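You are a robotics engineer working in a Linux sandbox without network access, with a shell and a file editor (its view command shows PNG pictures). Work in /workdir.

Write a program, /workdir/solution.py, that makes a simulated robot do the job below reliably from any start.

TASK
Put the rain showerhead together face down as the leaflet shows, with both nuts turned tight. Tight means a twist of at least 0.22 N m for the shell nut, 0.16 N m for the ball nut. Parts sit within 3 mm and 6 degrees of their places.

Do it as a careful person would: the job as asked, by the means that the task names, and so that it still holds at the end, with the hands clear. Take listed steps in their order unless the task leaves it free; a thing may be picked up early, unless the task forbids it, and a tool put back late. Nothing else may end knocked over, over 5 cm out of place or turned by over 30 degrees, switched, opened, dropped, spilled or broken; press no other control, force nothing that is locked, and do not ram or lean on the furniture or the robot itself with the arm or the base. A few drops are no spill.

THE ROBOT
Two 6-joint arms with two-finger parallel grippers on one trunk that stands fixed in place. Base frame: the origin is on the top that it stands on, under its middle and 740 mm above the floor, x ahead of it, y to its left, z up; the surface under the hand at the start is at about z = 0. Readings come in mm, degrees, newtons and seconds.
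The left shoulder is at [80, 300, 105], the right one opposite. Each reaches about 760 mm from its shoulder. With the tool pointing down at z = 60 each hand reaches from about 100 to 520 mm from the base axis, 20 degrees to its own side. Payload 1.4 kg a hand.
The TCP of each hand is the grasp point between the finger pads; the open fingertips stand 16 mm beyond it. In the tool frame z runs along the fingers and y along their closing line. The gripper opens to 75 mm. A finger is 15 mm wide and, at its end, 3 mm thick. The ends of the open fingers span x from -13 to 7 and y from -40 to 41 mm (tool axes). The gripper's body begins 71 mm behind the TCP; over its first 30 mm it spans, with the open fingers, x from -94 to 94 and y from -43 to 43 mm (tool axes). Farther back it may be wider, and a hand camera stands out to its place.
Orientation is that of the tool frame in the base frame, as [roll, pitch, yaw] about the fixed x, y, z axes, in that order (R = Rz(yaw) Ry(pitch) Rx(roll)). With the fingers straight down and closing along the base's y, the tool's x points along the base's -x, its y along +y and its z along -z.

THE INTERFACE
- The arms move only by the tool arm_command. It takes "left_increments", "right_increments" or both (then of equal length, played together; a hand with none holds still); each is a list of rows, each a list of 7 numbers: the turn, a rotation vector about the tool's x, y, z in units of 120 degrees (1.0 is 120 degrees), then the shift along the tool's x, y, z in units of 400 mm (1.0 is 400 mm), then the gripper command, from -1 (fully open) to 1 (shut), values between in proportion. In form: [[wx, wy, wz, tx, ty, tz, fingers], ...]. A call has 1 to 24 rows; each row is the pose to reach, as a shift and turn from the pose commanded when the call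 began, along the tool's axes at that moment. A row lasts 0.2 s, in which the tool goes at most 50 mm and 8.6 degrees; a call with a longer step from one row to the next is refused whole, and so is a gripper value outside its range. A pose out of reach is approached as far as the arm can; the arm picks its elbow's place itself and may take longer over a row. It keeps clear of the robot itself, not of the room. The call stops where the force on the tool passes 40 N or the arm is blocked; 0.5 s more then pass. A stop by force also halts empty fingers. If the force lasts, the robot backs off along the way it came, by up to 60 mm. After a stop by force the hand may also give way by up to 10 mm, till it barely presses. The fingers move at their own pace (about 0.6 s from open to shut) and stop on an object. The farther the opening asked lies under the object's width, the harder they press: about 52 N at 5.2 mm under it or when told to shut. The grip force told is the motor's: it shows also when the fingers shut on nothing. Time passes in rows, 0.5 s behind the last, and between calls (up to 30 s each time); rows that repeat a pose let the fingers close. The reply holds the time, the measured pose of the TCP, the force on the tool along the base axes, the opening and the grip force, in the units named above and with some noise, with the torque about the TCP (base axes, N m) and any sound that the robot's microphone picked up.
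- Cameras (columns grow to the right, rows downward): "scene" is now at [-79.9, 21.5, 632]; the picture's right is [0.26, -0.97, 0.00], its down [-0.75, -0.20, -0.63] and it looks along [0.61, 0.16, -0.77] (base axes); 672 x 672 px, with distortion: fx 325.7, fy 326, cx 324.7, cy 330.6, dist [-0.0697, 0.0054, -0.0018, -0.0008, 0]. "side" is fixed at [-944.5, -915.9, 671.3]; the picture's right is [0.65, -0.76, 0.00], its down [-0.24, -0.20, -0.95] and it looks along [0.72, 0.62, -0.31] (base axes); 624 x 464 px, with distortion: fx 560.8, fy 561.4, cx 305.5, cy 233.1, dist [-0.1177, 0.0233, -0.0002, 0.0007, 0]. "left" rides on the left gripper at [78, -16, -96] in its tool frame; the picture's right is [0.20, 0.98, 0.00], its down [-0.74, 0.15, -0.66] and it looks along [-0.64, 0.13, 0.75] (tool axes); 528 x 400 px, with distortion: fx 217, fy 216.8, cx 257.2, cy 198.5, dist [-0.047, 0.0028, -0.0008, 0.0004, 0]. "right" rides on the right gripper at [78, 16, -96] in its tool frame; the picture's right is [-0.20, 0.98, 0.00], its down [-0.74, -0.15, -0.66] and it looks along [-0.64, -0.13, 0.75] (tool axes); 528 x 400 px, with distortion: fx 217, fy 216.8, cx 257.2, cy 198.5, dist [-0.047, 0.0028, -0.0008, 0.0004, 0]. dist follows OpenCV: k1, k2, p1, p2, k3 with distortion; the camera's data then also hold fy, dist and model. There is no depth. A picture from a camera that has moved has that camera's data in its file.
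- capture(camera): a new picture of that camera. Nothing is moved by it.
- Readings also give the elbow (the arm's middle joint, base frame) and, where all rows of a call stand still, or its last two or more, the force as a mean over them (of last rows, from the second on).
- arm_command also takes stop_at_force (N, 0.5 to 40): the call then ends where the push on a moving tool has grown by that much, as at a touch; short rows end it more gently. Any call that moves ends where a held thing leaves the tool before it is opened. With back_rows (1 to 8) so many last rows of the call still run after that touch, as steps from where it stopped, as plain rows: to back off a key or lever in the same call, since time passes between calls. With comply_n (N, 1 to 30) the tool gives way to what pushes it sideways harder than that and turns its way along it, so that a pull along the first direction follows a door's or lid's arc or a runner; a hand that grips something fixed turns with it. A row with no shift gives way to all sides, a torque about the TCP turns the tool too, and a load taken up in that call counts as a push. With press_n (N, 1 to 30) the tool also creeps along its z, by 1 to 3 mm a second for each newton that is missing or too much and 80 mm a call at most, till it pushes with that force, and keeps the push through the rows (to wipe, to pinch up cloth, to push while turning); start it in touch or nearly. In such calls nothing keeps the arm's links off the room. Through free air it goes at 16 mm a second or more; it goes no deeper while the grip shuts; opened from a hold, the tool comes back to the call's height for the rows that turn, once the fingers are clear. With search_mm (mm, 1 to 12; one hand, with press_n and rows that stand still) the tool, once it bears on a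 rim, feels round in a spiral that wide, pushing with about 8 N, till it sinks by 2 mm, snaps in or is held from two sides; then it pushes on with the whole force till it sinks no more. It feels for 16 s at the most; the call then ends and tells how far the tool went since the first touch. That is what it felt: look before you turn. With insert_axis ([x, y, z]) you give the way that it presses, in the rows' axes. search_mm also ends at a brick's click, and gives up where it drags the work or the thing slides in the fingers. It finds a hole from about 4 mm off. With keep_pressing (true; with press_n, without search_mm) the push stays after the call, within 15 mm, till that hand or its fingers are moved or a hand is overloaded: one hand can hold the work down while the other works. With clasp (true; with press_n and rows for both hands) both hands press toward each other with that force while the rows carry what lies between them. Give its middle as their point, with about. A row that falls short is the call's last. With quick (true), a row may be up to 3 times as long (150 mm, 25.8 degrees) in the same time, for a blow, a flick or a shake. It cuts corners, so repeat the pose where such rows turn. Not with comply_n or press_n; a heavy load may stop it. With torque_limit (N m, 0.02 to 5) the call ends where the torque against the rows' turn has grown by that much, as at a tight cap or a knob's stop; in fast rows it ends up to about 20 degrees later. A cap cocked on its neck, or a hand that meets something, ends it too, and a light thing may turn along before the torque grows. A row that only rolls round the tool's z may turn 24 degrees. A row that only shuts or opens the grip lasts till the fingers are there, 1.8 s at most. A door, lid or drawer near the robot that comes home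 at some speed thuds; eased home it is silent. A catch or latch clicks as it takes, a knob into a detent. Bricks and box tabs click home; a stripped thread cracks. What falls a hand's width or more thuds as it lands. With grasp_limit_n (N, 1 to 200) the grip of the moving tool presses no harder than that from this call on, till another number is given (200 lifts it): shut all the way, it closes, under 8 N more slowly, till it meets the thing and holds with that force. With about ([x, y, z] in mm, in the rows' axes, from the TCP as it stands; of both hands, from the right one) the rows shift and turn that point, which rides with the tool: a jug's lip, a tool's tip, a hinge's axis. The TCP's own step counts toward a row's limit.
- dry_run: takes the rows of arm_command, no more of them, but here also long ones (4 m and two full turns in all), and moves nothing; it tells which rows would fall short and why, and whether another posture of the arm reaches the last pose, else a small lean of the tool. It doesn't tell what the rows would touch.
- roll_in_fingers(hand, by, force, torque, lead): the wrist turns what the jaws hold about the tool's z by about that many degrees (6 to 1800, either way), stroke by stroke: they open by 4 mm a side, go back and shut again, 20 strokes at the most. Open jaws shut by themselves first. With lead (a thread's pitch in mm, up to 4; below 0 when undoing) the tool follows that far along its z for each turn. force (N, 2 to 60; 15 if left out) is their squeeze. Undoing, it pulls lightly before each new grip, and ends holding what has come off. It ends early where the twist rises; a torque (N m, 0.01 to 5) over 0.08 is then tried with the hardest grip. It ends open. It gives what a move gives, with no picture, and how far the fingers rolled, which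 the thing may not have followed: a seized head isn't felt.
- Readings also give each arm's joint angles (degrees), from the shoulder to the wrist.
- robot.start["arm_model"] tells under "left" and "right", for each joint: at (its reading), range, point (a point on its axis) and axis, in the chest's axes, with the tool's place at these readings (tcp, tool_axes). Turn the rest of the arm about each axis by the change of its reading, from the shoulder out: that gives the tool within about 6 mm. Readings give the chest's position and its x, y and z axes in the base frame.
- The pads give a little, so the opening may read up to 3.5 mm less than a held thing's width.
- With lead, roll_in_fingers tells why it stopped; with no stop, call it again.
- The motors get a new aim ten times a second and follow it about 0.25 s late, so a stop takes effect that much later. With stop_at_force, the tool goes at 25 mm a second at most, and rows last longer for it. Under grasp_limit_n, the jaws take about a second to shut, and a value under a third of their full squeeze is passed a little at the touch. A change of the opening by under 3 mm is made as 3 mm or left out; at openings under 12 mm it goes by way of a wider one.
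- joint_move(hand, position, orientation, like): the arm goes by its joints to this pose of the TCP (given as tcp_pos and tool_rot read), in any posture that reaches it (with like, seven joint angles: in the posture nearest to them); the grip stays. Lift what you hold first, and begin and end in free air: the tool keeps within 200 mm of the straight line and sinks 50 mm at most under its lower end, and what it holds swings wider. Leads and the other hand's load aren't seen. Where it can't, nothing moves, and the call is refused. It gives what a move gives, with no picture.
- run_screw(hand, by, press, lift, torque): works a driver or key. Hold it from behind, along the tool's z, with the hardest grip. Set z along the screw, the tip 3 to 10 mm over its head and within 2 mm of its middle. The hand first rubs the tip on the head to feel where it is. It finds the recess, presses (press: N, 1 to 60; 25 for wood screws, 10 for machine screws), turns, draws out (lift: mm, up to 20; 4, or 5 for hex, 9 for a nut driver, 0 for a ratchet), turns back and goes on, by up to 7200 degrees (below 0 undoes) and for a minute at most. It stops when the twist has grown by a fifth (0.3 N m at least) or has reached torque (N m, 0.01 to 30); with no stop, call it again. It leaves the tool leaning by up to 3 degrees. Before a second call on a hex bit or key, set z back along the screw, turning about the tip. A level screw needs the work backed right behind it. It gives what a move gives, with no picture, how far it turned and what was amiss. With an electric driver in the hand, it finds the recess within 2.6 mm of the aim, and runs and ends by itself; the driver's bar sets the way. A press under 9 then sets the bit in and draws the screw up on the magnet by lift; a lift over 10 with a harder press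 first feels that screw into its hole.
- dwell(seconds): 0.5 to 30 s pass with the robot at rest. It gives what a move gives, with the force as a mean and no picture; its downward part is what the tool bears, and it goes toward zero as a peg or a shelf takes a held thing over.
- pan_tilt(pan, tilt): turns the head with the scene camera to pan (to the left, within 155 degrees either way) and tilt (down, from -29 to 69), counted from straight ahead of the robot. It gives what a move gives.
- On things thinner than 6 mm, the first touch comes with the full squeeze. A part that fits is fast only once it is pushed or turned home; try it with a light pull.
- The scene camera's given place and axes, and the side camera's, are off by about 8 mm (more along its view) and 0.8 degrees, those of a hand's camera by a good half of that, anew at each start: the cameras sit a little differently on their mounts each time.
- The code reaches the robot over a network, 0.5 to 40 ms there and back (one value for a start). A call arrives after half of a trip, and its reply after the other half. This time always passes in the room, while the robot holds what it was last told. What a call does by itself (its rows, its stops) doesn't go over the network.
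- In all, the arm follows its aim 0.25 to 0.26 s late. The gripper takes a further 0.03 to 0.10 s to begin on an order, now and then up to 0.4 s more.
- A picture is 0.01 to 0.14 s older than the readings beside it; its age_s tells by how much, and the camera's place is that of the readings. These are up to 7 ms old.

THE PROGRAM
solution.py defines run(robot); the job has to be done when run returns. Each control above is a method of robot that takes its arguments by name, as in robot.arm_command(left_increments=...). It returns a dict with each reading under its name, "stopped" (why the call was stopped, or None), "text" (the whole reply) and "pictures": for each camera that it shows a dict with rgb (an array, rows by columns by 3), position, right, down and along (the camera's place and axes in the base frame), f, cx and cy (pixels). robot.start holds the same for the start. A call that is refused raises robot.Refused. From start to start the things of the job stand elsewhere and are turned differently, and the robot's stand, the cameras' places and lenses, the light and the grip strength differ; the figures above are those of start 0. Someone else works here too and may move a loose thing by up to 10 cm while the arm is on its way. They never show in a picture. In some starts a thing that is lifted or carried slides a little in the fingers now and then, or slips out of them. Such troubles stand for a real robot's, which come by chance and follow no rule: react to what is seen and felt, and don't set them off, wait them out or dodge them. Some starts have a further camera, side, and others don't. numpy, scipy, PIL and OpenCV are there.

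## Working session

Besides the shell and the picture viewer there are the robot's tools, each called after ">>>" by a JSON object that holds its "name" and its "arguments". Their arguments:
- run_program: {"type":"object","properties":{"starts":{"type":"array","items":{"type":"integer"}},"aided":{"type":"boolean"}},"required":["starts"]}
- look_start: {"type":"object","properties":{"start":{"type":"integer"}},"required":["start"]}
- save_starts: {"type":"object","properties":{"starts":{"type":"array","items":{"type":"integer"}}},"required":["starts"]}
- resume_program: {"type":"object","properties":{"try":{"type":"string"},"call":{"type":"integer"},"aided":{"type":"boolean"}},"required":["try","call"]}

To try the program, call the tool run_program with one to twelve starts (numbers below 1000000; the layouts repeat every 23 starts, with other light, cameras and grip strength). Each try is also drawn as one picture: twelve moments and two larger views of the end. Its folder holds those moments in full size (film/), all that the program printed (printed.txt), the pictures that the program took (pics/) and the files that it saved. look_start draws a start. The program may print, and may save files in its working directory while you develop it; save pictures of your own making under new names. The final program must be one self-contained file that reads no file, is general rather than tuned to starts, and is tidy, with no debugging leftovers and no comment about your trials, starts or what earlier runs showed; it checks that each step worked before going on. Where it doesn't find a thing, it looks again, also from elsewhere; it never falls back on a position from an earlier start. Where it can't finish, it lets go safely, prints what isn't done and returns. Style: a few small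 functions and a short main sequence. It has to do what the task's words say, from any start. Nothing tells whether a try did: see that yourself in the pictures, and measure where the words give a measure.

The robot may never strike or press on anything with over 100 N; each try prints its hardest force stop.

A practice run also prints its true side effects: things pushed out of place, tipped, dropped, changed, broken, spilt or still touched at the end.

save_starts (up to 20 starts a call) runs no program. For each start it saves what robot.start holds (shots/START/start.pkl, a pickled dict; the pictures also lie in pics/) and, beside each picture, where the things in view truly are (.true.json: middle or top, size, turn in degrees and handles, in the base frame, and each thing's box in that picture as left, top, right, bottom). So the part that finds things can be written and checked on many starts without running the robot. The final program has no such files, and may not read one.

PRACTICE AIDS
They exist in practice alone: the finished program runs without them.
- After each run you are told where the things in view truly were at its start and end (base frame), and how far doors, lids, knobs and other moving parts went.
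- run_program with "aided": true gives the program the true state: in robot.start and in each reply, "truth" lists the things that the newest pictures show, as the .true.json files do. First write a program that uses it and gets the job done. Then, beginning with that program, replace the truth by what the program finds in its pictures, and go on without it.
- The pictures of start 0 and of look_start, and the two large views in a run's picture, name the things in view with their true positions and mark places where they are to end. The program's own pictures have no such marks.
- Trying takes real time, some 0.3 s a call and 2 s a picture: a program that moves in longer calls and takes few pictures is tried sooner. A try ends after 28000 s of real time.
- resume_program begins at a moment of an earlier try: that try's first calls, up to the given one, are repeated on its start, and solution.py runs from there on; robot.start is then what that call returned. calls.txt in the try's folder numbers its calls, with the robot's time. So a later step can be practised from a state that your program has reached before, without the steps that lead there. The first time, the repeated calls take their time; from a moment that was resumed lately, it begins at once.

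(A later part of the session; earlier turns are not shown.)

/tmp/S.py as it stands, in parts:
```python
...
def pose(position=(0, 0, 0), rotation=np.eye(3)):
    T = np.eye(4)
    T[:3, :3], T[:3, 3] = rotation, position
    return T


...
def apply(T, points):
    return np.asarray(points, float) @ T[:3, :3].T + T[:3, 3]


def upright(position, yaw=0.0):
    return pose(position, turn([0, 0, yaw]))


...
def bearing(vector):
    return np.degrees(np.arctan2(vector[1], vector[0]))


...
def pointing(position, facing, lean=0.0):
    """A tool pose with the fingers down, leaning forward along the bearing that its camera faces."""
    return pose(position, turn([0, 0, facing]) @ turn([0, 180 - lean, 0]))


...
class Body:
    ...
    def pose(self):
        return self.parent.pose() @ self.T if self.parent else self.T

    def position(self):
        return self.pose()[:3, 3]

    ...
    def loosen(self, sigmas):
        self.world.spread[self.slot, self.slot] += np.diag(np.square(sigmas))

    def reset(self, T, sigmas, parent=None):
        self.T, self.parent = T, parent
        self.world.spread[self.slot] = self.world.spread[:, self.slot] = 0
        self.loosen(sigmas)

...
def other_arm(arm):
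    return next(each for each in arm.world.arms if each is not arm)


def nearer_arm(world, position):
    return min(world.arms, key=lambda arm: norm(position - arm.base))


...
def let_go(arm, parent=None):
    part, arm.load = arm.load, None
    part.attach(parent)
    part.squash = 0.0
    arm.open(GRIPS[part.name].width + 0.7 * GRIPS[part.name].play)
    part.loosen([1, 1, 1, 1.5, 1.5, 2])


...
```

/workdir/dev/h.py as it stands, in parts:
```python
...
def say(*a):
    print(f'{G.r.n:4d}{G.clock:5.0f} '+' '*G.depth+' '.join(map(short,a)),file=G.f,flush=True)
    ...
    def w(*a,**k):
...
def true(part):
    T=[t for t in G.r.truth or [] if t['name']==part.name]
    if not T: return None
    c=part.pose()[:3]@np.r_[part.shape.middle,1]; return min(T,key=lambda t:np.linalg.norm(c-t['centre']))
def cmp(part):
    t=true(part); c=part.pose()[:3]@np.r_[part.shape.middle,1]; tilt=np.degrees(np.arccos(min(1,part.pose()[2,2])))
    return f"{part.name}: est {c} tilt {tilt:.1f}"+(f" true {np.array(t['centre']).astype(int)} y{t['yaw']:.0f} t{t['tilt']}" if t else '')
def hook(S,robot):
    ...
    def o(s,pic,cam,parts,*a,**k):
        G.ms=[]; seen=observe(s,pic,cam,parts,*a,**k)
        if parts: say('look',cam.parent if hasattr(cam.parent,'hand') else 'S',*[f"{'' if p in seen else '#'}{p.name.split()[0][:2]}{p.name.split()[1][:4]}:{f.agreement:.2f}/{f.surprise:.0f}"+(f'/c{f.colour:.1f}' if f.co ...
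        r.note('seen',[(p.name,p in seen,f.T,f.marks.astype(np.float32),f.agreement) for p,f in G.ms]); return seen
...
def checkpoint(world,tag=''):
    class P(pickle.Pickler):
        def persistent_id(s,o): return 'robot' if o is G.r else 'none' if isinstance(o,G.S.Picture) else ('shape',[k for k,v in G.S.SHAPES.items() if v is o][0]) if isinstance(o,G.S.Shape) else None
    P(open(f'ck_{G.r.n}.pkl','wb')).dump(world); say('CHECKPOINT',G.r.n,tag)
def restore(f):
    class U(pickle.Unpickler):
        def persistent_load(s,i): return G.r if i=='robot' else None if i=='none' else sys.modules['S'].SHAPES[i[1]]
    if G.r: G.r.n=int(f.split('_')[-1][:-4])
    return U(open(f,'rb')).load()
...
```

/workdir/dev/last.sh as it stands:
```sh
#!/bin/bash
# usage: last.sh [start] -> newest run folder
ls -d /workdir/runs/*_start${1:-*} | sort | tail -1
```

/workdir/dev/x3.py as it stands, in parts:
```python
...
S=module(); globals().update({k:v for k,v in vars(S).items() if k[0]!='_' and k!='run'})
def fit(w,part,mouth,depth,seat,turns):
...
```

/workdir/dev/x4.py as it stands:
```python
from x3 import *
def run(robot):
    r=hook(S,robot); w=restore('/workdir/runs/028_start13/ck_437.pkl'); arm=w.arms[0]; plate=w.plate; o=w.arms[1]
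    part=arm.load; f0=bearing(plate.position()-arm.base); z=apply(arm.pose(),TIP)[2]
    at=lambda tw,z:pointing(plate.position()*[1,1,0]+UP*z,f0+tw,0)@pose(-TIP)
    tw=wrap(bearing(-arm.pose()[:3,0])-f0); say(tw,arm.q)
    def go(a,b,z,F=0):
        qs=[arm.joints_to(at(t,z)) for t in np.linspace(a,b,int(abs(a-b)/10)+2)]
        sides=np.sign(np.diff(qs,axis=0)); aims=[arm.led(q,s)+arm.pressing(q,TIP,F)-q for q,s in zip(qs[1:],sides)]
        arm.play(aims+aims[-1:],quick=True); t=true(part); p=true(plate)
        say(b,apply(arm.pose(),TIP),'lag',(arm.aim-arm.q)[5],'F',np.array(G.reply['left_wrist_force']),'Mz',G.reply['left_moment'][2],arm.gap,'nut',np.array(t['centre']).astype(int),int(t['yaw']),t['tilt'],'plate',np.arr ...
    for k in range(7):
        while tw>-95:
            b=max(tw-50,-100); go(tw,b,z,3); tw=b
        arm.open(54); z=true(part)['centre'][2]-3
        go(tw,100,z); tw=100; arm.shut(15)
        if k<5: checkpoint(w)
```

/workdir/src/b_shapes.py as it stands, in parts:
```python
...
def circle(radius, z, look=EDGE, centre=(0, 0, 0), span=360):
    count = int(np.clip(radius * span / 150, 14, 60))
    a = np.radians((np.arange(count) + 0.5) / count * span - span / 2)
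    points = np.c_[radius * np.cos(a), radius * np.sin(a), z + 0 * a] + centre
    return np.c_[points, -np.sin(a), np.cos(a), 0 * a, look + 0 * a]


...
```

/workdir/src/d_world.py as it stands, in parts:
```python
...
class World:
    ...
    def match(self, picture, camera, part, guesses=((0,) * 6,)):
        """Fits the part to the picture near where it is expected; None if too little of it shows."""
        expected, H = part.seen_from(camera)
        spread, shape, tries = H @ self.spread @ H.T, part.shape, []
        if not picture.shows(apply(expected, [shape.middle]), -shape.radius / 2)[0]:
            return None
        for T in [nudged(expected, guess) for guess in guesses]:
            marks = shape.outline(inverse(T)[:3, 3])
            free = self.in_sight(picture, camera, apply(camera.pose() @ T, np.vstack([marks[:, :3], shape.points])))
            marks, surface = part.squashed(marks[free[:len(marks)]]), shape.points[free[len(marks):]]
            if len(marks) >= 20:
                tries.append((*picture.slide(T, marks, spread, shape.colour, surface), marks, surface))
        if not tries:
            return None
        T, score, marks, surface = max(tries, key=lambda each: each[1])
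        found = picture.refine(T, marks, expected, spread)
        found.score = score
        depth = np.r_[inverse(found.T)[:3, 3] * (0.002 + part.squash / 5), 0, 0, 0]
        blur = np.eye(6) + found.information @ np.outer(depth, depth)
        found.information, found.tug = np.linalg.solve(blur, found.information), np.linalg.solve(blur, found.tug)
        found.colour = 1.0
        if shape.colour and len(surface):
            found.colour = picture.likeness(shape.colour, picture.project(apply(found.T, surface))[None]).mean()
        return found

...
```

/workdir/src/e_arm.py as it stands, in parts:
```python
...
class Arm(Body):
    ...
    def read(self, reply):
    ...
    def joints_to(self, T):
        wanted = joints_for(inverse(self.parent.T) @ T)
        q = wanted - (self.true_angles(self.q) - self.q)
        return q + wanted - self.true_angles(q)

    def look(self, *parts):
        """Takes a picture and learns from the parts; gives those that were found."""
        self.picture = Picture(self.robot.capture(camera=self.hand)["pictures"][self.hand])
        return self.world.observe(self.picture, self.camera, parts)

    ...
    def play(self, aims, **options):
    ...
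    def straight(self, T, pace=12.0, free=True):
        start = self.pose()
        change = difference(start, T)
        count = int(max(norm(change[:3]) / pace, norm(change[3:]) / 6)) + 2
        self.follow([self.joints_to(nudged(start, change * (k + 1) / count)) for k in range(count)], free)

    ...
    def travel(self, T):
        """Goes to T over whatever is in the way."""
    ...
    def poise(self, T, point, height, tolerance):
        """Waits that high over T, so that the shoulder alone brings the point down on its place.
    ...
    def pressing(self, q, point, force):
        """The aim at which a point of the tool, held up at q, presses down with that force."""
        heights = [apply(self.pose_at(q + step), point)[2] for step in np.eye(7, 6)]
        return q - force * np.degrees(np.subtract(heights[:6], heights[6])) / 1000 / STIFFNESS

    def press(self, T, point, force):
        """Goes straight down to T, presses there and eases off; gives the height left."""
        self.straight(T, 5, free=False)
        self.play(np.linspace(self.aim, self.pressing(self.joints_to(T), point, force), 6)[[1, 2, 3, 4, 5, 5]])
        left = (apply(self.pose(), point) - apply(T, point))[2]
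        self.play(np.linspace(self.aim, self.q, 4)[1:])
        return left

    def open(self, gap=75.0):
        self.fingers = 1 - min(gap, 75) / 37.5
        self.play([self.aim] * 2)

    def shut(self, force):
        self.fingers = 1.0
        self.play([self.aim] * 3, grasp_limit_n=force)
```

```bash
cd /workdir && cut -c1-200 $(dev/last.sh)/trace.txt
```

```text
 437    0 0.50 [-63.2  27.3  81.3  66.8  -1.4   3.6]
 438  619 -49.50 [227.9  -4.9  55. ] lag 1.64 F [ 3.8 -5.3  4.3] Mz 0.09 40.60 nut [229  -4  60] -124 0 plate [229  -4] -66
 439  621 -99.50 [227.5  -3.9  54.6] lag 1.39 F [ 2.6 -4.6  3.7] Mz 0.10 40.60 nut [228  -4  60] -174 0 plate [228  -4] -66
 441  627 100 [226.2  -3.1  57.8] lag -1.55 F [ 3.8 -6.1  2.2] Mz -0.05 53.80 nut [228  -4  60] -174 0 plate [228  -4] -66
 442  629 shut L 15 = None [1] 41.00 12.20
 442  629 CHECKPOINT 442 
 443  631 50 [227.7  -3.4  57.4] lag 1.56 F [-2.8  5.9 -0.4] Mz 0.12 41.00 nut [228  -4  60] 137 0 plate [228  -4] -66
 444  633 0 [228.1  -3.5  57.3] lag 1.71 F [-2.1  7.2  0.2] Mz 0.14 41.00 nut [228  -4  60] 87 0 plate [228  -4] -66
 445  635 -50 [228.3  -3.7  56.7] lag 1.39 F [ 3.3 -5.4  4.3] Mz 0.09 41.00 nut [228  -4  59] 37 0 plate [228  -4] -66
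 446  637 -100 [228.5  -4.   56.1] lag 1.89 F [ 2.8 -5.1  2. ] Mz 0.10 41.10 nut [228  -4  59] -13 0 plate [228  -4] -66
 448  643 100 [226.2  -2.6  57.3] lag -1.43 F [ 3.8 -5.9  1.4] Mz -0.08 54.10 nut [228  -4  59] -13 0 plate [228  -4] -66
 449  645 shut L 15 = None [1] 41.30 11.00
 449  645 CHECKPOINT 449 
 450  647 50 [228.4  -3.7  56.3] lag 1.87 F [-2.9  6.3 -0.1] Mz 0.11 41.30 nut [228  -4  59] -62 0 plate [228  -4] -66
 451  649 0 [228.4  -4.1  55.8] lag 1.61 F [-1.9  5.6  0.5] Mz 0.09 41.30 nut [228  -4  59] -112 0 plate [228  -4] -66
 452  651 -50 [228.2  -4.3  55.3] lag 1.50 F [ 3.5 -6.6  3.3] Mz 0.11 41.10 nut [228  -4  58] -163 0 plate [228  -4] -66
 453  653 -100 [227.8  -4.3  54.7] lag 1.78 F [ 3.4 -5.8  2.4] Mz 0.13 41.30 nut [228  -4  58] 148 0 plate [228  -4] -66
 455  659 100 [226.7  -3.2  56.2] lag -1.35 F [ 4.2 -5.6  0.8] Mz -0.07 54.20 nut [228  -4  58] 147 0 plate [228  -4] -66
 456  661 shut L 15 = None [1] 41.40 11.90
 456  661 CHECKPOINT 456 
 457  663 50 [228.4  -3.8  55.1] lag 1.76 F [-3.4  6.  -0.1] Mz 0.11 41.40 nut [228  -4  58] 99 0 plate [228  -4] -66
 458  665 0 [228.   -4.   54.8] lag 1.49 F [-3.2  6.7  0.1] Mz 0.14 41.40 nut [228  -4  58] 48 0 plate [228  -4] -66
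 459  667 -50 [228.   -4.1  53.8] lag 1.76 F [ 2.7 -5.3  3.6] Mz 0.14 41.40 nut [228  -4  58] -1 0 plate [228  -4] -66
 460  669 -100 [227.5  -4.1  53.4] lag 1.93 F [ 2.  -4.7  3.4] Mz 0.10 41.40 nut [228  -4  57] -51 0 plate [228  -4] -66
 462  675 100 [227.1  -3.1  55.6] lag -1.69 F [ 3.9 -5.5  1.7] Mz -0.06 54.40 nut [228  -4  57] -52 0 plate [228  -4] -66
 463  677 shut L 15 = None [1] 41.60 9.30
 463  677 CHECKPOINT 463 
 464  679 50 [228.5  -3.7  54.5] lag 1.48 F [-2.9  6.2 -0.7] Mz 0.12 41.60 nut [228  -4  57] -100 0 plate [228  -4] -66
 465  681 0 [228.1  -4.1  54.1] lag 1.50 F [-3.6  7.1  0.4] Mz 0.12 41.60 nut [228  -4  57] -150 0 plate [228  -4] -66
 466  683 -50 [228.   -4.2  53.3] lag 1.39 F [ 2.9 -6.1  3.9] Mz 0.15 41.60 nut [228  -4  57] 160 0 plate [228  -4] -66
 467  685 -100 [227.7  -4.   52.8] lag 1.93 F [ 1.6 -5.4  3. ] Mz 0.10 41.60 nut [228  -4  57] 111 0 plate [228  -4] -66
 469  691 100 [226.8  -3.8  55.5] lag -1.22 F [ 4.1 -5.3  1.8] Mz -0.07 53.60 nut [228  -4  57] 110 0 plate [228  -4] -66
 470  693 shut L 15 = None [1] 41.30 13.80
 470  693 CHECKPOINT 470 
 471  695 50 [227.7  -3.3  53.9] lag 1.83 F [-2.9  5.1  0.8] Mz 0.14 41.30 nut [228  -4  56] 62 0 plate [228  -4] -66
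 472  696 0 [228.   -3.5  53.6] lag 1.71 F [-2.9  6.2  0.3] Mz 0.12 41.30 nut [228  -4  56] 12 0 plate [228  -4] -66
 473  698 -50 [228.   -3.8  52.9] lag 1.55 F [ 2.4 -6.4  3.8] Mz 0.11 41.30 nut [228  -4  56] -38 0 plate [228  -4] -66
 474  700 -100 [228.1  -4.   52.3] lag 1.87 F [ 2.1 -4.9  2.7] Mz 0.11 41.30 nut [228  -4  56] -87 0 plate [228  -4] -66
 476  707 100 [226.6  -3.6  54.4] lag -1.41 F [ 3.6 -5.3  2.3] Mz -0.09 54.20 nut [228  -4  56] -87 0 plate [228  -4] -66
 477  709 shut L 15 = None [1] 41.00 15.20
 478  711 50 [228.1  -3.5  53.2] lag 1.79 F [-3.1  4.9  0.6] Mz 0.08 41.00 nut [228  -4  56] -135 0 plate [228  -4] -67
 479  713 0 [228.   -3.6  52.6] lag 1.56 F [-3.7  6.9  0.2] Mz 0.09 41.00 nut [228  -4  55] 175 0 plate [228  -4] -67
 480  715 -50 [228.   -3.9  52.1] lag 1.65 F [ 3.8 -6.4  3. ] Mz 0.10 41.00 nut [228  -4  55] 125 0 plate [228  -4] -67
 481  717 -100 [228.2  -3.6  51.6] lag 1.80 F [ 2.8 -4.4  2.9] Mz 0.09 41.00 nut [228  -4  55] 76 0 plate [228  -4] -67
 483  723 100 [226.1  -4.2  53.2] lag -0.86 F [ 3.7 -5.8  1.4] Mz -0.07 54.10 nut [228  -4  55] 76 0 plate [228  -4] -67
 484  725 shut L 15 = None [1] 41.10 11.60
```

```bash
cd /workdir && python - <<'E'
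s=open('dev/x4.py').read()
s=s.replace('028_start13/ck_437','029_start13/ck_470')
s=s[:s.index('    for k in range(7)')]+'''    say(str(true(part)))
    def back():
        nonlocal z
        arm.open(54); z=true(part)['centre'][2]-4
        go(-100,100,z); arm.shut(15); checkpoint(w)
    for k in range(2): go(100,-100,z,3); back()
    for k in range(2):
        for a in range(100,-100,-25): go(a,a-25,z,3)
        back()
    for a,F in zip(range(100,-100,-20),(0,0,3,6,6,10,10,15,15,0)): go(a,a-20,z,F)
'''
open('dev/x4.py','w').write(s)
E
```

```text
(no output)
```

>>> {"name": "resume_program", "arguments": {"try": "029_start13", "call": 470, "aided": true}}

```text
start 13: the program crashed; ended at 768 s after 36 calls; force stops 0; side effects: none; picture: runs/030_start13/film.png
truly, at the start (base frame, mm): face plate middle [418.0, 245.0, 38.0], turned -14.0 degrees; nozzle pad middle [269.0, 127.0, 10.0], turned 145.0 degrees; nozzle pad middle [332.0, -129.0, 10.0], turned 88.0 degrees; nozzle pad middle [211.0, -151.0, 10.0], turned -127.0 degrees; nozzle pad middle [562.0, 162.0, 10.0], turned 153.0 degrees; nozzle pad middle [393.0, -59.0, 10.0], turned -95.0 degrees; nozzle pad middle [522.0, -162.0, 10.0], turned 8.0 degrees; jet ring middle [492.0, -71.0, 4.0], turned 59.0 degrees; spreader disc middle [204.0, 500.0, 7.0], turned 125.0 degrees; stem seal middle [201.0, 232.0, 4.0], turned 120.0 degrees; back shell middle [553.0, 727.0, 17.0], turned 141.0 degrees; flow limiter middle [373.0, -234.0, 6.0], turned -136.0 degrees; ball seat middle [120.0, 149.0, 5.0], turned -25.0 degrees; ball joint middle [408.0, 361.0, 20.0], turned 119.0 degrees; inlet strainer middle [548.0, 304.0, 8.0], turned -42.0 degrees; shell nut middle [227.0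, 347.0, 5.0], turned 40.0 degrees
truly, at the end (base frame, mm): face plate middle [222.0, -1.0, 38.0], turned 55.0 degrees; back shell middle [222.0, -1.0, 31.0], turned 159.0 degrees; flow limiter middle [373.0, -234.0, 6.0], turned -136.0 degrees; ball seat middle [120.0, 149.0, 5.0], turned -25.0 degrees; inlet strainer middle [548.0, 304.0, 8.0], turned -42.0 degrees; shell nut middle [222.0, -1.0, 54.0], turned 41.0 degrees; ball nut middle [548.0, 569.0, 16.0], turned 2.0 degrees
Traceback (most recent call last):
  File "/workdir/dev/x4.py", line 21, in run
    for a,F in zip(range(100,-100,-20),(0,0,3,6,6,10,10,15,15,0)): go(a,a-20,z,F)
                                                                   ~~^^^^^^^^^^^^
  File "/workdir/dev/x4.py", line 10, in go
    arm.play(aims+aims[-1:],quick=True); t=true(part); p=true(plate)
    ~~~~~~~~^^^^^^^^^^^^^^^^^^^^^^^^^^^
  File "/workdir/runs/030_start13/S.py", line 737, in play
    raise Trouble(f"the {self.hand} arm stopped: {reply['stopped'] or 'out of reach'}")
S.Trouble: the left arm stopped: stopped in row 4 (left hand): the held thing left the tool; the commanded pose is now the measured one
```

```bash
cd /workdir && cut -c1-300 $(dev/last.sh)/trace.txt
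```

```text
 470    0 99.52 [-56.9  15.5  98.   61.6  -2.4 -89.5]
 470    0 {'name': 'shell nut', 'centre': [228.0, -4.0, 57.0], 'size': [42.0, 42.0, 11.0], 'yaw': 110.0, 'tilt': 0, 'foot_top_z': [51.0, 62.0]}
 471  698 -100 [228.2  -4.2  53.3] lag 1.85 F [ 2.9 -4.6  3.3] Mz 0.09 41.30 nut [228  -4  56] -87 0 plate [228  -4] -66
 473  704 100 [226.5  -2.9  53.2] lag -1.63 F [ 3.9 -5.9  1.7] Mz -0.09 54.20 nut [228  -4  56] -88 0 plate [228  -4] -66
 474  706 shut L 15 = None [1] 41.10 15.30
 474  706 CHECKPOINT 474 
 475  711 -100 [228.2  -3.8  51.7] lag 1.96 F [ 2.6 -4.3  3.2] Mz 0.11 41.00 nut [228  -3  55] 76 0 plate [228  -3] -66
 477  717 100 [226.7  -3.4  52.5] lag -1.28 F [ 4.9 -5.9  1.6] Mz -0.04 54.10 nut [228  -3  55] 75 0 plate [228  -3] -66
 478  719 shut L 15 = None [1] 41.10 11.40
 478  719 CHECKPOINT 478 
 479  721 75 [227.   -3.7  51.4] lag 1.88 F [-3.6  5.7 -0.1] Mz 0.11 41.10 nut [228  -4  55] 51 0 plate [228  -4] -66
 480  722 50 [227.7  -3.3  51.3] lag 1.69 F [-2.9  5.5  0.1] Mz 0.12 41.10 nut [228  -4  55] 26 0 plate [228  -4] -66
 481  724 25 [227.9  -3.4  50.8] lag 1.53 F [-3.2  7.5 -0.2] Mz 0.10 41.10 nut [228  -4  55] 1 0 plate [228  -4] -67
 482  725 0 [228.2  -3.6  50.7] lag 1.55 F [-3.1  7.   0.5] Mz 0.09 41.10 nut [228  -4  55] -24 0 plate [228  -4] -67
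 483  726 -25 [228.3  -3.9  50. ] lag 1.54 F [ 4.1 -5.6  2.8] Mz 0.08 41.10 nut [228  -4  54] -49 0 plate [228  -4] -67
 484  728 -50 [228.6  -3.8  49.7] lag 1.53 F [ 2.7 -5.2  1.7] Mz 0.12 41.10 nut [228  -4  54] -74 0 plate [228  -4] -67
 485  729 -75 [227.5  -2.1  49.5] lag 2.69 F [ 3.5 -6.4  4. ] Mz 0.37 41.40 nut [227  -2  54] -96 0 plate [227  -2] -82
 486  730 -100 [227.9  -1.7  49.3] lag 2.82 F [ 3.6 -6.9  3. ] Mz 0.32 41.40 nut [227  -2  54] -118 0 plate [227  -2] -105
 488  736 100 [226.6  -3.8  50.8] lag -1.58 F [ 4.8 -5.5  1.9] Mz -0.10 54.40 nut [227  -2  54] -118 0 plate [227  -2] -105
 489  738 shut L 15 = None [1] 41.40 10.60
 489  738 CHECKPOINT 489 
 490  740 75 [228.5  -3.8  49.4] lag 2.62 F [-4.2  5.9 -0.1] Mz 0.31 41.40 nut [230  -3  54] -124 0 plate [230  -3] -111
 491  742 50 [226.8  -2.7  49.5] lag 2.02 F [-2.1  3.4  0.2] Mz 0.29 41.10 nut [232  -4  54] -130 0 plate [232  -4] -117
 492  743 25 [226.9  -1.8  49.1] lag 2.77 F [-3.5  8.1  0.3] Mz 0.36 41.10 nut [232  -5  54] -154 0 plate [232  -5] -141
 493  744 0 [226.3  -1.4  49.1] lag 2.95 F [-3.7  6.   1.5] Mz 0.39 41.10 nut [230  -6  54] -179 0 plate [230  -6] -165
 494  746 -25 [227.3   0.9  48.8] lag 2.74 F [ 3.5 -5.8  3.6] Mz 0.36 41.10 nut [228  -4  54] 156 0 plate [228  -4] 170
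 495  747 -50 [228.1  -0.7  48.8] lag 2.72 F [ 3.7 -5.6  3.1] Mz 0.37 41.10 nut [227  -5  54] 131 0 plate [227  -5] 145
 496  748 -75 [228.   -1.3  48.6] lag 2.94 F [ 2.2 -5.9  3.7] Mz 0.39 41.10 nut [224  -5  54] 107 0 plate [224  -5] 121
 497  750 -100 [228.9  -2.2  48.7] lag 2.67 F [ 3.3 -5.8  2.8] Mz 0.34 41.30 nut [224  -4  54] 82 0 plate [224  -4] 96
 499  756 100 [226.2  -3.5  51.1] lag -1.15 F [ 3.6 -4.8  1.4] Mz -0.06 54.20 nut [224  -4  54] 81 0 plate [224  -4] 96
 500  758 shut L 15 = None [1] 41.40 11.60
 500  758 CHECKPOINT 500 
 501  759 80 [227.4  -4.6  51.2] lag 2.31 F [-4.8  5.8 -0.2] Mz 0.26 41.60 nut [226  -5  54] 65 0 plate [226  -5] 79
 502  761 60 [229.2  -5.3  51.6] lag 1.87 F [-3.4  5.9  0.2] Mz 0.23 40.60 nut [224  -6  54] 58 0 plate [224  -6] 72
 503  762 40 [228.5  -6.1  51. ] lag 3.18 F [-2.8  6.1  0.2] Mz 0.37 41.00 nut [223  -4  54] 41 0 plate [223  -4] 55
 504  764 20 [233.1 -12.7  49. ] lag 1.07 F [-1.9  5.1  2.3] Mz 0.15 37.80 nut [223  -4  54] 41 0 plate [223  -4] 55
 505  767 TEXT stopped in row 4 (left hand): the held thing left the tool; the commanded pose is now the measured one
 506  768 TEXT stopped (left hand): the held thing left the tool; the commanded pose is now the measured one
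```

```bash
cd /workdir && python - <<'E'
s=open('dev/x4.py').read()
s=s.replace('029_start13/ck_470','030_start13/ck_478')
s=s[:s.index('    say(str(true')]+'''    go(100,-50,z,3); arm.open(54); z=50.5; go(-50,80,z); arm.shut(60); checkpoint(w)
    for a,F in zip(range(80,-100,-12),(0,0,0,3,6,9,12,15,18,21,25,30,30,0)): say('F',F); go(a,a-12,z,F)
'''
open('dev/x4.py','w').write(s)
E
```

```text
(no output)
```

>>> {"name": "resume_program", "arguments": {"try": "030_start13", "call": 478, "aided": true}}

```text
start 13: the program ran to its end; ended at 746 s after 18 calls; force stops 0; side effects: rain shell is still touched; rain nut is still touched; picture: runs/031_start13/film.png
truly, at the start (base frame, mm): face plate middle [418.0, 245.0, 38.0], turned -14.0 degrees; nozzle pad middle [269.0, 127.0, 10.0], turned 145.0 degrees; nozzle pad middle [332.0, -129.0, 10.0], turned 88.0 degrees; nozzle pad middle [211.0, -151.0, 10.0], turned -127.0 degrees; nozzle pad middle [562.0, 162.0, 10.0], turned 153.0 degrees; nozzle pad middle [393.0, -59.0, 10.0], turned -95.0 degrees; nozzle pad middle [522.0, -162.0, 10.0], turned 8.0 degrees; jet ring middle [492.0, -71.0, 4.0], turned 59.0 degrees; spreader disc middle [204.0, 500.0, 7.0], turned 125.0 degrees; stem seal middle [201.0, 232.0, 4.0], turned 120.0 degrees; back shell middle [553.0, 727.0, 17.0], turned 141.0 degrees; flow limiter middle [373.0, -234.0, 6.0], turned -136.0 degrees; ball seat middle [120.0, 149.0, 5.0], turned -25.0 degrees; ball joint middle [408.0, 361.0, 20.0], turned 119.0 degrees; inlet strainer middle [548.0, 304.0, 8.0], turned -42.0 degrees; shell nut middle [227.0, 347.0, 5.0], turned 40.0 degrees
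truly, at the end (base frame, mm): face plate middle [227.0, -2.0, 38.0], turned 163.0 degrees; back shell middle [227.0, -2.0, 31.0], turned -97.0 degrees; flow limiter middle [373.0, -234.0, 6.0], turned -136.0 degrees; ball seat middle [120.0, 149.0, 5.0], turned -25.0 degrees; ball joint middle [408.0, 361.0, 20.0], turned 119.0 degrees; inlet strainer middle [548.0, 304.0, 8.0], turned -42.0 degrees; shell nut middle [227.0, -2.0, 54.0], turned 137.0 degrees; ball nut middle [548.0, 569.0, 16.0], turned 2.0 degrees
```

```bash
cd /workdir && cut -c1-300 $(dev/last.sh)/trace.txt | awk '$3=="F"&&NF==4{f=$4;next}{print "F" f, $0}'
```

```text
F  478    0 99.49 [-57.   15.8  98.2  61.3  -2.4 -89.5]
F  479  723 -50 [228.1  -4.   51.4] lag 1.64 F [ 3.3 -5.4  3.7] Mz 0.09 41.10 nut [228  -4  54] -74 0 plate [228  -4] -66
F  481  728 80 [227.9  -1.9  51.4] lag -1.56 F [ 3.4 -6.6  1.7] Mz -0.09 54.10 nut [228  -4  54] -74 0 plate [228  -4] -66
F  482  729 shut L 60 = None [1] 40.80 53.90
F  482  729 CHECKPOINT 482 
F0  483  731 68 [230.3  -4.6  52.2] lag 2.27 F [-3.1  6.3  1. ] Mz 0.26 40.80 nut [231  -5  54] -84 0 plate [231  -5] -72
F0  484  732 56 [228.6  -5.1  51.8] lag 2.47 F [-3.8  7.3  0.9] Mz 0.25 40.80 nut [228  -5  54] -96 0 plate [228  -5] -83
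F0  485  733 44 [228.6  -5.7  51.9] lag 2.17 F [-4.4  8.1 -0.6] Mz 0.30 40.80 nut [228  -6  54] -108 0 plate [228  -6] -95
F3  486  734 32 [227.3  -4.3  51.6] lag 2.75 F [-4.7  6.4 -0.3] Mz 0.38 40.80 nut [227  -4  54] -119 0 plate [227  -4] -106
F6  487  735 20 [227.4  -4.6  51.3] lag 3.37 F [-2.7  6.2  2.3] Mz 0.45 40.80 nut [227  -4  54] -130 0 plate [227  -4] -116
F9  488  736 8 [226.8  -4.3  51.1] lag 3.89 F [-2.4  7.   6.2] Mz 0.58 40.80 nut [226  -4  54] -142 0 plate [226  -4] -126
F12  489  737 -4 [225.7  -4.3  50.7] lag 4.25 F [-2.8  2.7  8.8] Mz 0.54 40.80 nut [225  -4  54] -153 0 plate [225  -4] -135
F15  490  739 -16 [224.2  -2.5  50.1] lag 5.14 F [ 1.9 -5.6 14. ] Mz 0.80 41.00 nut [224  -2  54] -164 0 plate [224  -2] -146
F18  491  740 -28 [223.8  -2.7  49.8] lag 5.35 F [ 2.  -5.5 15.3] Mz 0.87 41.00 nut [224  -1  54] -176 0 plate [224  -1] -157
F21  492  741 -40 [223.1  -1.8  49. ] lag 5.13 F [ 1.4 -3.4 18.6] Mz 0.75 41.00 nut [224   0  54] 175 0 plate [224   0] -166
F25  493  742 -52 [222.1  -3.1  46.7] lag 5.85 F [ 1.1 -3.5 22. ] Mz 0.91 40.60 nut [224   0  54] 174 0 plate [224   0] -166
F30  494  743 -64 [220.8  -1.6  45.2] lag 7.21 F [ 0.3 -0.9 25.9] Mz 1.19 40.30 nut [225   0  54] 166 0 plate [225   0] -168
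F30  495  744 -76 [220.4   0.6  45.2] lag 7.34 F [ 1.1 -2.9 26.8] Mz 1.17 40.30 nut [225   2  54] 155 0 plate [225   2] -179
F0  496  746 -88 [225.6  -3.4  49. ] lag 2.10 F [ 2.3 -6.8  0.2] Mz 0.25 40.50 nut [227  -2  54] 137 0 plate [227  -2] 163
```

```bash
cd /workdir
cat > dev/x4.py <<'E'
from x3 import *
def run(robot):
    r=hook(S,robot); w=restore('/workdir/runs/031_start13/ck_482.pkl'); arm=w.arms[0]; plate=w.plate; o=w.arms[1]
    P=lambda n:[p for p in w.parts if p.name==n][0]; R=range(0,360,15)
    part=arm.load; f0=bearing(plate.position()-arm.base); z=apply(arm.pose(),TIP)[2]
    at=lambda tw,z:pointing(plate.position()*[1,1,0]+UP*z,f0+tw,0)@pose(-TIP)
    qs=[arm.joints_to(at(t,z)) for t in (80,80,80,75,70,68)]
    arm.play([arm.pressing(q,TIP,12) for q in qs]); arm.play([arm.q]*2); S.let_go(arm,plate); part.reset(upright(UP*48.5),[.2,.2,.5,.3,.3,1],plate)
    arm.straight(at(80,100)); plate.loosen([3,3,0,0,0,4]); arm.look(part,plate); o.look(part); say(cmp(part),cmp(plate))
    old=S.watch; S.watch=lambda a,t,d=0:old(a,t,210)
    for n,mouth,depth,seat,gap in (('flow limiter',76,4,70,0),('ball seat',82,4,76,19.5)):
        part=P(n); arm=nearer_arm(w,part.position()); o=other_arm(arm); f0=bearing(plate.position()-arm.base)
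        fit(w,part,(0,0,mouth),depth,(0,0,seat),R); say(str(true(part)))
        arm.fingers=1-gap/37.5; arm.travel(at(0,105)); arm.look(plate,part); top=seat+part.shape.height
        arm.poise(at(0,part.position()[2]+part.shape.height),TIP,4,.7)
        for F in (8,20): arm.press(at(0,top),TIP,F); say(str(true(part)))
        arm.straight(at(0,105)); arm.look(plate,part); o.look(plate,part); checkpoint(w)
    fit(w,P('ball joint'),(0,0,85),1,(0,0,82),R); say(str(true(P('ball joint'))))
E
```

```text
(no output)
```

>>> {"name": "resume_program", "arguments": {"try": "031_start13", "call": 482, "aided": true}}

```text
start 13: the program crashed; ended at 752 s after 16 calls; force stops 0; side effects: rain limiter is still touched; picture: runs/032_start13/film.png
truly, at the start (base frame, mm): face plate middle [418.0, 245.0, 38.0], turned -14.0 degrees; nozzle pad middle [269.0, 127.0, 10.0], turned 145.0 degrees; nozzle pad middle [332.0, -129.0, 10.0], turned 88.0 degrees; nozzle pad middle [211.0, -151.0, 10.0], turned -127.0 degrees; nozzle pad middle [562.0, 162.0, 10.0], turned 153.0 degrees; nozzle pad middle [393.0, -59.0, 10.0], turned -95.0 degrees; nozzle pad middle [522.0, -162.0, 10.0], turned 8.0 degrees; jet ring middle [492.0, -71.0, 4.0], turned 59.0 degrees; spreader disc middle [204.0, 500.0, 7.0], turned 125.0 degrees; stem seal middle [201.0, 232.0, 4.0], turned 120.0 degrees; back shell middle [553.0, 727.0, 17.0], turned 141.0 degrees; flow limiter middle [373.0, -234.0, 6.0], turned -136.0 degrees; ball seat middle [120.0, 149.0, 5.0], turned -25.0 degrees; ball joint middle [408.0, 361.0, 20.0], turned 119.0 degrees; inlet strainer middle [548.0, 304.0, 8.0], turned -42.0 degrees; shell nut middle [227.0, 347.0, 5.0], turned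 40.0 degrees
truly, at the end (base frame, mm): face plate middle [228.0, -4.0, 38.0], turned -67.0 degrees; back shell middle [228.0, -4.0, 31.0], turned 34.0 degrees; flow limiter middle [373.0, -234.0, 38.0], turned -136.0 degrees; ball seat middle [120.0, 149.0, 5.0], turned -25.0 degrees; ball joint middle [408.0, 361.0, 20.0], turned 119.0 degrees; inlet strainer middle [548.0, 304.0, 8.0], turned -42.0 degrees; shell nut middle [228.0, -4.0, 54.0], turned -81.0 degrees
Traceback (most recent call last):
  File "/workdir/dev/x4.py", line 13, in run
    fit(w,part,(0,0,mouth),depth,(0,0,seat),R); say(str(true(part)))
    ~~~^^^^^^^^^^^^^^^^^^^^^^^^^^^^^^^^^^^^^^^
  File "/workdir/dev/x3.py", line 7, in fit
    S.pick(arm,part,facing,lean); say(cmp(part),'held',part.T[:3,3])
    ~~~~~~^^^^^^^^^^^^^^^^^^^^^^
  File "/workdir/dev/h.py", line 30, in w
    try: r=fn(*a,**k)
           ~~^^^^^^^^
  File "/workdir/runs/032_start13/S.py", line 957, in pick
    raise Trouble(f"the {part.name} is not in the hand")
S.Trouble: the flow limiter is not in the hand
```

```bash
cd /workdir && cut -c1-220 $(dev/last.sh)/trace.txt | grep -v "travel\|poise"
```

```text
 487  735 look L shnut:0.83/1 faplat:0.66/1
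 488  735 look R shnut:0.66/1
 488  735 shell nut: est [228.4  -2.5  54.1] tilt 0.1 true [228  -4  54] y-81 t0 face plate: est [228.2  -2.7  38.1] tilt 0.1 true [228  -4  38] y-67 t0
 489  738 choose_grasp R flow_limiter (15,0,25,35,45) . = (1.06,11.88,15) [0]
 489  738 >pick R flow_limiter 11.88 15
 491  742  look R
 491  742  look R fllimi:0.82/0
 493  744  look R fllimi:0.78/0
 495  748  dip R [ 370.3 -234.2   22. ] [ 1.2  0.  16. ] = -0.66 [1] [-0.6 -0.5 -0.6] [-3.3  0.8  1.3] 
 496  750  shut R 15 = None [1] 17.00 10.20
 498  752  look R
 498  752 !pick Trouble('the flow limiter is not in the hand')
```

```bash
cd /workdir && sed -i 's/if len(marks) >= 20:/if len(marks) >= 14:/' src/d_world.py && sed -i 's/count = int(np.clip(radius \* span \/ 150, 14, 60))/count = int(min(radius * span \/ 180 + 10, 60))/' src/b_shapes.py
```

```text
(no output)
```

>>> {"name": "resume_program", "arguments": {"try": "031_start13", "call": 482, "aided": true}}

```text
start 13: the program ran to its end; ended at 919 s after 137 calls; force stops 0; side effects: none; picture: runs/033_start13/film.png
truly, at the start (base frame, mm): face plate middle [418.0, 245.0, 38.0], turned -14.0 degrees; nozzle pad middle [269.0, 127.0, 10.0], turned 145.0 degrees; nozzle pad middle [332.0, -129.0, 10.0], turned 88.0 degrees; nozzle pad middle [211.0, -151.0, 10.0], turned -127.0 degrees; nozzle pad middle [562.0, 162.0, 10.0], turned 153.0 degrees; nozzle pad middle [393.0, -59.0, 10.0], turned -95.0 degrees; nozzle pad middle [522.0, -162.0, 10.0], turned 8.0 degrees; jet ring middle [492.0, -71.0, 4.0], turned 59.0 degrees; spreader disc middle [204.0, 500.0, 7.0], turned 125.0 degrees; stem seal middle [201.0, 232.0, 4.0], turned 120.0 degrees; back shell middle [553.0, 727.0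, 17.0], turned 141.0 degrees; flow limiter middle [373.0, -234.0, 6.0], turned -136.0 degrees; ball seat middle [120.0, 149.0, 5.0], turned -25.0 degrees; ball joint middle [408.0, 361.0, 20.0], turned 119.0 degrees; inlet strainer middle [548.0, 304.0, 8.0], turned -42.0 degrees; shell nut middle [227.0, 347.0, 5.0], turned 40.0 degrees
truly, at the end (base frame, mm): face plate middle [228.0, -4.0, 38.0], turned -67.0 degrees; back shell middle [228.0, -4.0, 31.0], turned 34.0 degrees; flow limiter middle [228.0, -3.0, 74.0], turned -99.0 degrees; ball seat middle [229.0, -3.0, 81.0], turned 44.0 degrees; ball joint middle [229.0, -3.0, 101.0], turned 39.0 degrees; inlet strainer middle [548.0, 304.0, 8.0], turned -42.0 degrees; shell nut middle [228.0, -4.0, 54.0], turned -81.0 degrees
```

```bash
cd /workdir && cut -c1-220 $(dev/last.sh)/trace.txt | grep -v "travel\|poise" | tail -n +10
```

```text
 495  749  shut R 15 = None [1] 17.00 9.20
 497  750  look R fllimi:0.84/2
 497  750 flow limiter: est [ 376.1 -234.    36.6] tilt 2.2 true [ 375 -234   38] y-136 t0 held [ 1.7  0.2 23. ]
 500  759 look R faplat:0.66/3 fllimi:0.70/4
 500  759 >insert R 330 [ 0.  0. 76.] 4
 502  761  look R faplat:0.60/1 fllimi:0.67/0 bashel:0.67/6 shnut:0.80/1
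 503  761  look L faplat:0.63/4 fllimi:0.66/13/c0.7 bashel:0.84/1 shnut:0.64/1
 508  769  dip R [224.5  -7.9 100.1] [ 0.8 -0.1 24.6] 6 = -3.39 [1] [-3.5  1.3 -0.2] [-2.2 -2.4  0.1] flow limiter: est [228.8  -3.3  78.3] tilt 0.5 true [227  -4  80] y-99 t1
 508  769 face plate: est [228.1  -4.   38.1] tilt 0.1 true [228  -4  38] y-67 t0
 509  771 dip R [224.5  -7.9  94.1] [ 0.8 -0.1 24.6] 6 = -1.52 [1] [-1.6  0.9 -0.5] [-2.6 -3.6  4.2] flow limiter: est [229.   -3.5  74.2] tilt 1.1 true [228  -4  76] y-99 t2
 510  771 look L faplat:0.63/2
 511  772 flow limiter: est [229.   -3.4  74.2] tilt 1.1 true [228  -4  74] y-99 t0
 513  774 look R faplat:0.55/3 fllimi:0.80/3/c0.8
 514  774 look L faplat:0.65/1 fllimi:0.98/1
 514  774 DONE flow limiter: est [227.6  -4.   73.6] tilt 1.7 true [228  -4  74] y-99 t0 [ 0.2 -0.3 67.9] face plate: est [228.   -3.7  38.1] tilt 0.1 true [228  -4  38] y-67 t0
 515  775 CHECKPOINT 515 flow limiter
 515  775 {'name': 'flow limiter', 'centre': [228.0, -4.0, 74.0], 'size': [18.0, 18.0, 12.0], 'yaw': -99.0, 'tilt': 0, 'foot_top_z': [68.0, 80.0]}
 517  777 look R #faplat:0.42/4 fllimi:0.70/5
 521  782 press R [228.1  -3.8  97.2] [ 0.  0. 16.] 8 = -1.64 [3] [-1.2 -0.1  0.6] 
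 521  782 {'name': 'flow limiter', 'centre': [228.0, -4.0, 74.0], 'size': [18.0, 18.0, 12.0], 'yaw': -99.0, 'tilt': 0, 'foot_top_z': [68.0, 80.0]}
 524  787 press R [228.1  -3.8  97.2] [ 0.  0. 16.] 20 = -2.74 [3] [-1.1  1.7  0.6] 
 524  787 {'name': 'flow limiter', 'centre': [228.0, -4.0, 74.0], 'size': [18.0, 18.0, 12.0], 'yaw': -99.0, 'tilt': 0, 'foot_top_z': [68.0, 80.0]}
 526  788 look R faplat:0.64/2 fllimi:0.77/1/c0.8
 527  788 look L #faplat:0.36/26 fllimi:0.98/3
 527  788 CHECKPOINT 527 
 528  791 choose_grasp L ball_seat (15,0,25,35,45) . = (9.26,-128.30,15) [0]
 528  791 >pick L ball_seat -128.30 15
 530  794  look L faplat:0.72/17
 530  794  look L baseat:0.94/0
 532  796  look L baseat:0.94/0
 533  798  dip L [122.1 151.5  18.4] [ 1.2  0.  16. ] = 0.59 [1] [ 0.7  0.6 -0.7] [-1.5  1.8 -1.4] 
 534  800  shut L 10 = None [1] 24.30 11.40
 536  802  look L baseat:0.93/1
 536  802 ball seat: est [120.2 146.9  38.1] tilt 1.5 true [120 148  38] y-25 t0 held [ 2.4 -0.1 18.1]
 539  809 look L faplat:0.71/0 baseat:0.88/0
 539  809 >insert L 105 [ 0.  0. 82.] 4
 541  811  look L faplat:0.58/2 baseat:0.85/0 bashel:0.60/2 #fllimi:0.59/4/c0.3 shnut:0.86/1
 542  811  look R #faplat:0.64/53 bashel:0.87/5 shnut:0.67/0
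 545  816  dip L [227.3  -2.2 100.1] [ 2.5 -0.1 18. ] 6 = -4.35 [1] [-4.4 -0.1 -0.2] [-0.6  3.6 -0.7] ball seat: est [227.8  -3.6  82.3] tilt 0.6 true [228  -3  82] y44 t1
 545  816 face plate: est [228.1  -3.9  38.1] tilt 0.1 true [228  -4  38] y-67 t0
 546  818 dip L [227.3  -2.2  94.1] [ 2.5 -0.1 18. ] 6 = 0.53 [1] [ 0.6 -0.6 -0.2] [-2.3  7.1  1.9] ball seat: est [227.7  -3.5  81.2] tilt 0.8 true [228  -3  81] y44 t1
 547  818 look R #faplat:0.64/60
 548  819 ball seat: est [227.7  -3.5  81.2] tilt 0.8 true [228  -3  81] y44 t0
 550  820 look L faplat:0.67/8 baseat:0.91/1
 551  820 look R #faplat:0.63/58 baseat:0.93/1
 551  820 DONE ball seat: est [227.2  -3.3  81.3] tilt 1.0 true [228  -3  81] y44 t0 [-1.  -0.5 76.6] face plate: est [228.1  -3.9  38.1] tilt 0.1 true [228  -4  38] y-67 t0
 552  822 CHECKPOINT 552 ball seat
 552  822 {'name': 'ball seat', 'centre': [228.0, -3.0, 81.0], 'size': [26.0, 26.0, 10.0], 'yaw': 44.0, 'tilt': 0, 'foot_top_z': [76.0, 86.0]}
 554  824 look L faplat:0.76/3 baseat:0.94/1
 558  829 press L [228.2  -3.8 101.2] [ 0.  0. 16.] 8 = 0.82 [3] [ 1.8  2.9 -0.4] 
 558  829 {'name': 'ball seat', 'centre': [227.0, -3.0, 81.0], 'size': [26.0, 26.0, 10.0], 'yaw': 44.0, 'tilt': 0, 'foot_top_z': [76.0, 86.0]}
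 561  834 press L [228.2  -3.8 101.2] [ 0.  0. 16.] 20 = -0.50 [3] [ 1.6  2.4 -0.3] 
 561  834 {'name': 'ball seat', 'centre': [227.0, -2.0, 81.0], 'size': [26.0, 26.0, 10.0], 'yaw': 44.0, 'tilt': 0, 'foot_top_z': [76.0, 86.0]}
 563  835 look L faplat:0.80/3 baseat:0.92/2
 564  835 look R #faplat:0.63/61 baseat:0.88/0
 564  835 CHECKPOINT 564 
 565  839 choose_grasp L ball_joint (15,0,25,35,45) . = (2.22,9.96,15) [0]
 565  839 >pick L ball_joint 9.96 15
 567  844  look L
 567  844  look L bajoin:0.88/2
 569  846  look L bajoin:0.73/1
 571  849  dip L [406.5 359.1  38.9] [ 1.2  0.  16. ] = 0.20 [1] [ 0.1  0.7 -0.2] [-4.8 -0.3 -0.1] 
 572  852  shut L 25 = None [1] 19.80 21.60
 574  853  look L bajoin:0.87/9
 574  853 ball joint: est [407.3 358.6  45.4] tilt 3.2 true [407 360  44] y118 t1 held [ 9.5 -0.1 36.3]
 578  864 look L faplat:0.63/3 bajoin:0.64/11
 578  864 >insert L 105 [ 0.  0. 85.] 1
 580  866  look L faplat:0.75/1 bajoin:0.68/5 bashel:0.65/3 baseat:0.84/2 shnut:0.84/1
 581  866  look R #faplat:0.32/4 bashel:0.93/2 baseat:0.88/1 shnut:0.81/0
 590  881  dip L [228.4  -2.3 123.5] [10.4 -0.3 37. ] 3 = 2.55 [1] [ 2.6 -0.7 -1.2] [1.  1.1 2.6] ball joint: est [226.9  -3.6 106.9] tilt 0.4 true [228  -5 105] y41 t4
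 591  881  look L faplat:0.56/1 bajoin:0.79/3 bashel:0.60/2 baseat:0.87/1 shnut:0.79/1
 592  881  look R #faplat:0.43/43 bashel:0.94/2 baseat:0.84/1 shnut:0.81/0
 601  897  dip L [228.8  -3.3 123.9] [10.4 -0.4 37.4] 3 = 1.84 [1] [ 2.  -1.1 -0.9] [-0.3  1.1  1.8] ball joint: est [227.1  -2.7 106.2] tilt 1.9 true [228  -5 105] y41 t4
 602  897  look L faplat:0.66/9 bajoin:0.81/0 bashel:0.67/8 baseat:0.73/2 shnut:0.74/2
 603  897  look R #faplat:0.70/54 bashel:0.95/2 baseat:0.72/1 shnut:0.79/0
 612  913  dip L [229.3  -3.4 124. ] [10.3 -0.4 37.5] 3 = -0.89 [1] [-0.7 -2.7  0.2] [-2.   4.8 -0.5] ball joint: est [228.1  -1.2 103.5] tilt 0.4 true [229  -3 102] y40 t2
 612  913 face plate: est [229.1  -3.8  38.1] tilt 0.0 true [228  -4  38] y-67 t0
 613  914 dip L [229.3  -3.4 121. ] [10.3 -0.4 37.5] 6 = 1.72 [1] [ 2.  -2.7  0.3] [-3.2  6.8  2.2] ball joint: est [228.2  -1.4 103.1] tilt 0.4 true [229  -3 102] y40 t2
 614  914 look R #faplat:0.59/48
 615  915 ball joint: est [228.2  -1.4 103.1] tilt 0.4 true [229  -3 101] y39 t0
 617  917 look L faplat:0.59/2 bajoin:0.85/3
 618  917 look R #faplat:0.62/49
 618  917 DONE ball joint: est [229.   -2.9 102. ] tilt 1.6 true [229  -3 101] y39 t0 [-1.6  0.4 82.6] face plate: est [229.2  -3.9  38.1] tilt 0.0 true [228  -4  38] y-67 t0
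 619  919 CHECKPOINT 619 ball joint
 619  919 {'name': 'ball joint', 'centre': [229.0, -3.0, 101.0], 'size': [25.0, 25.0, 39.0], 'yaw': 39.0, 'tilt': 0, 'foot_top_z': [82.0, 121.0]}
```

```bash
cd /workdir && python dev/see.py 13 581:all 581:seat 592:seat 618:all 580:joint 574:joint 567:joint 617:joint pad=2.5 dots=1
```

```text
(no output)
```

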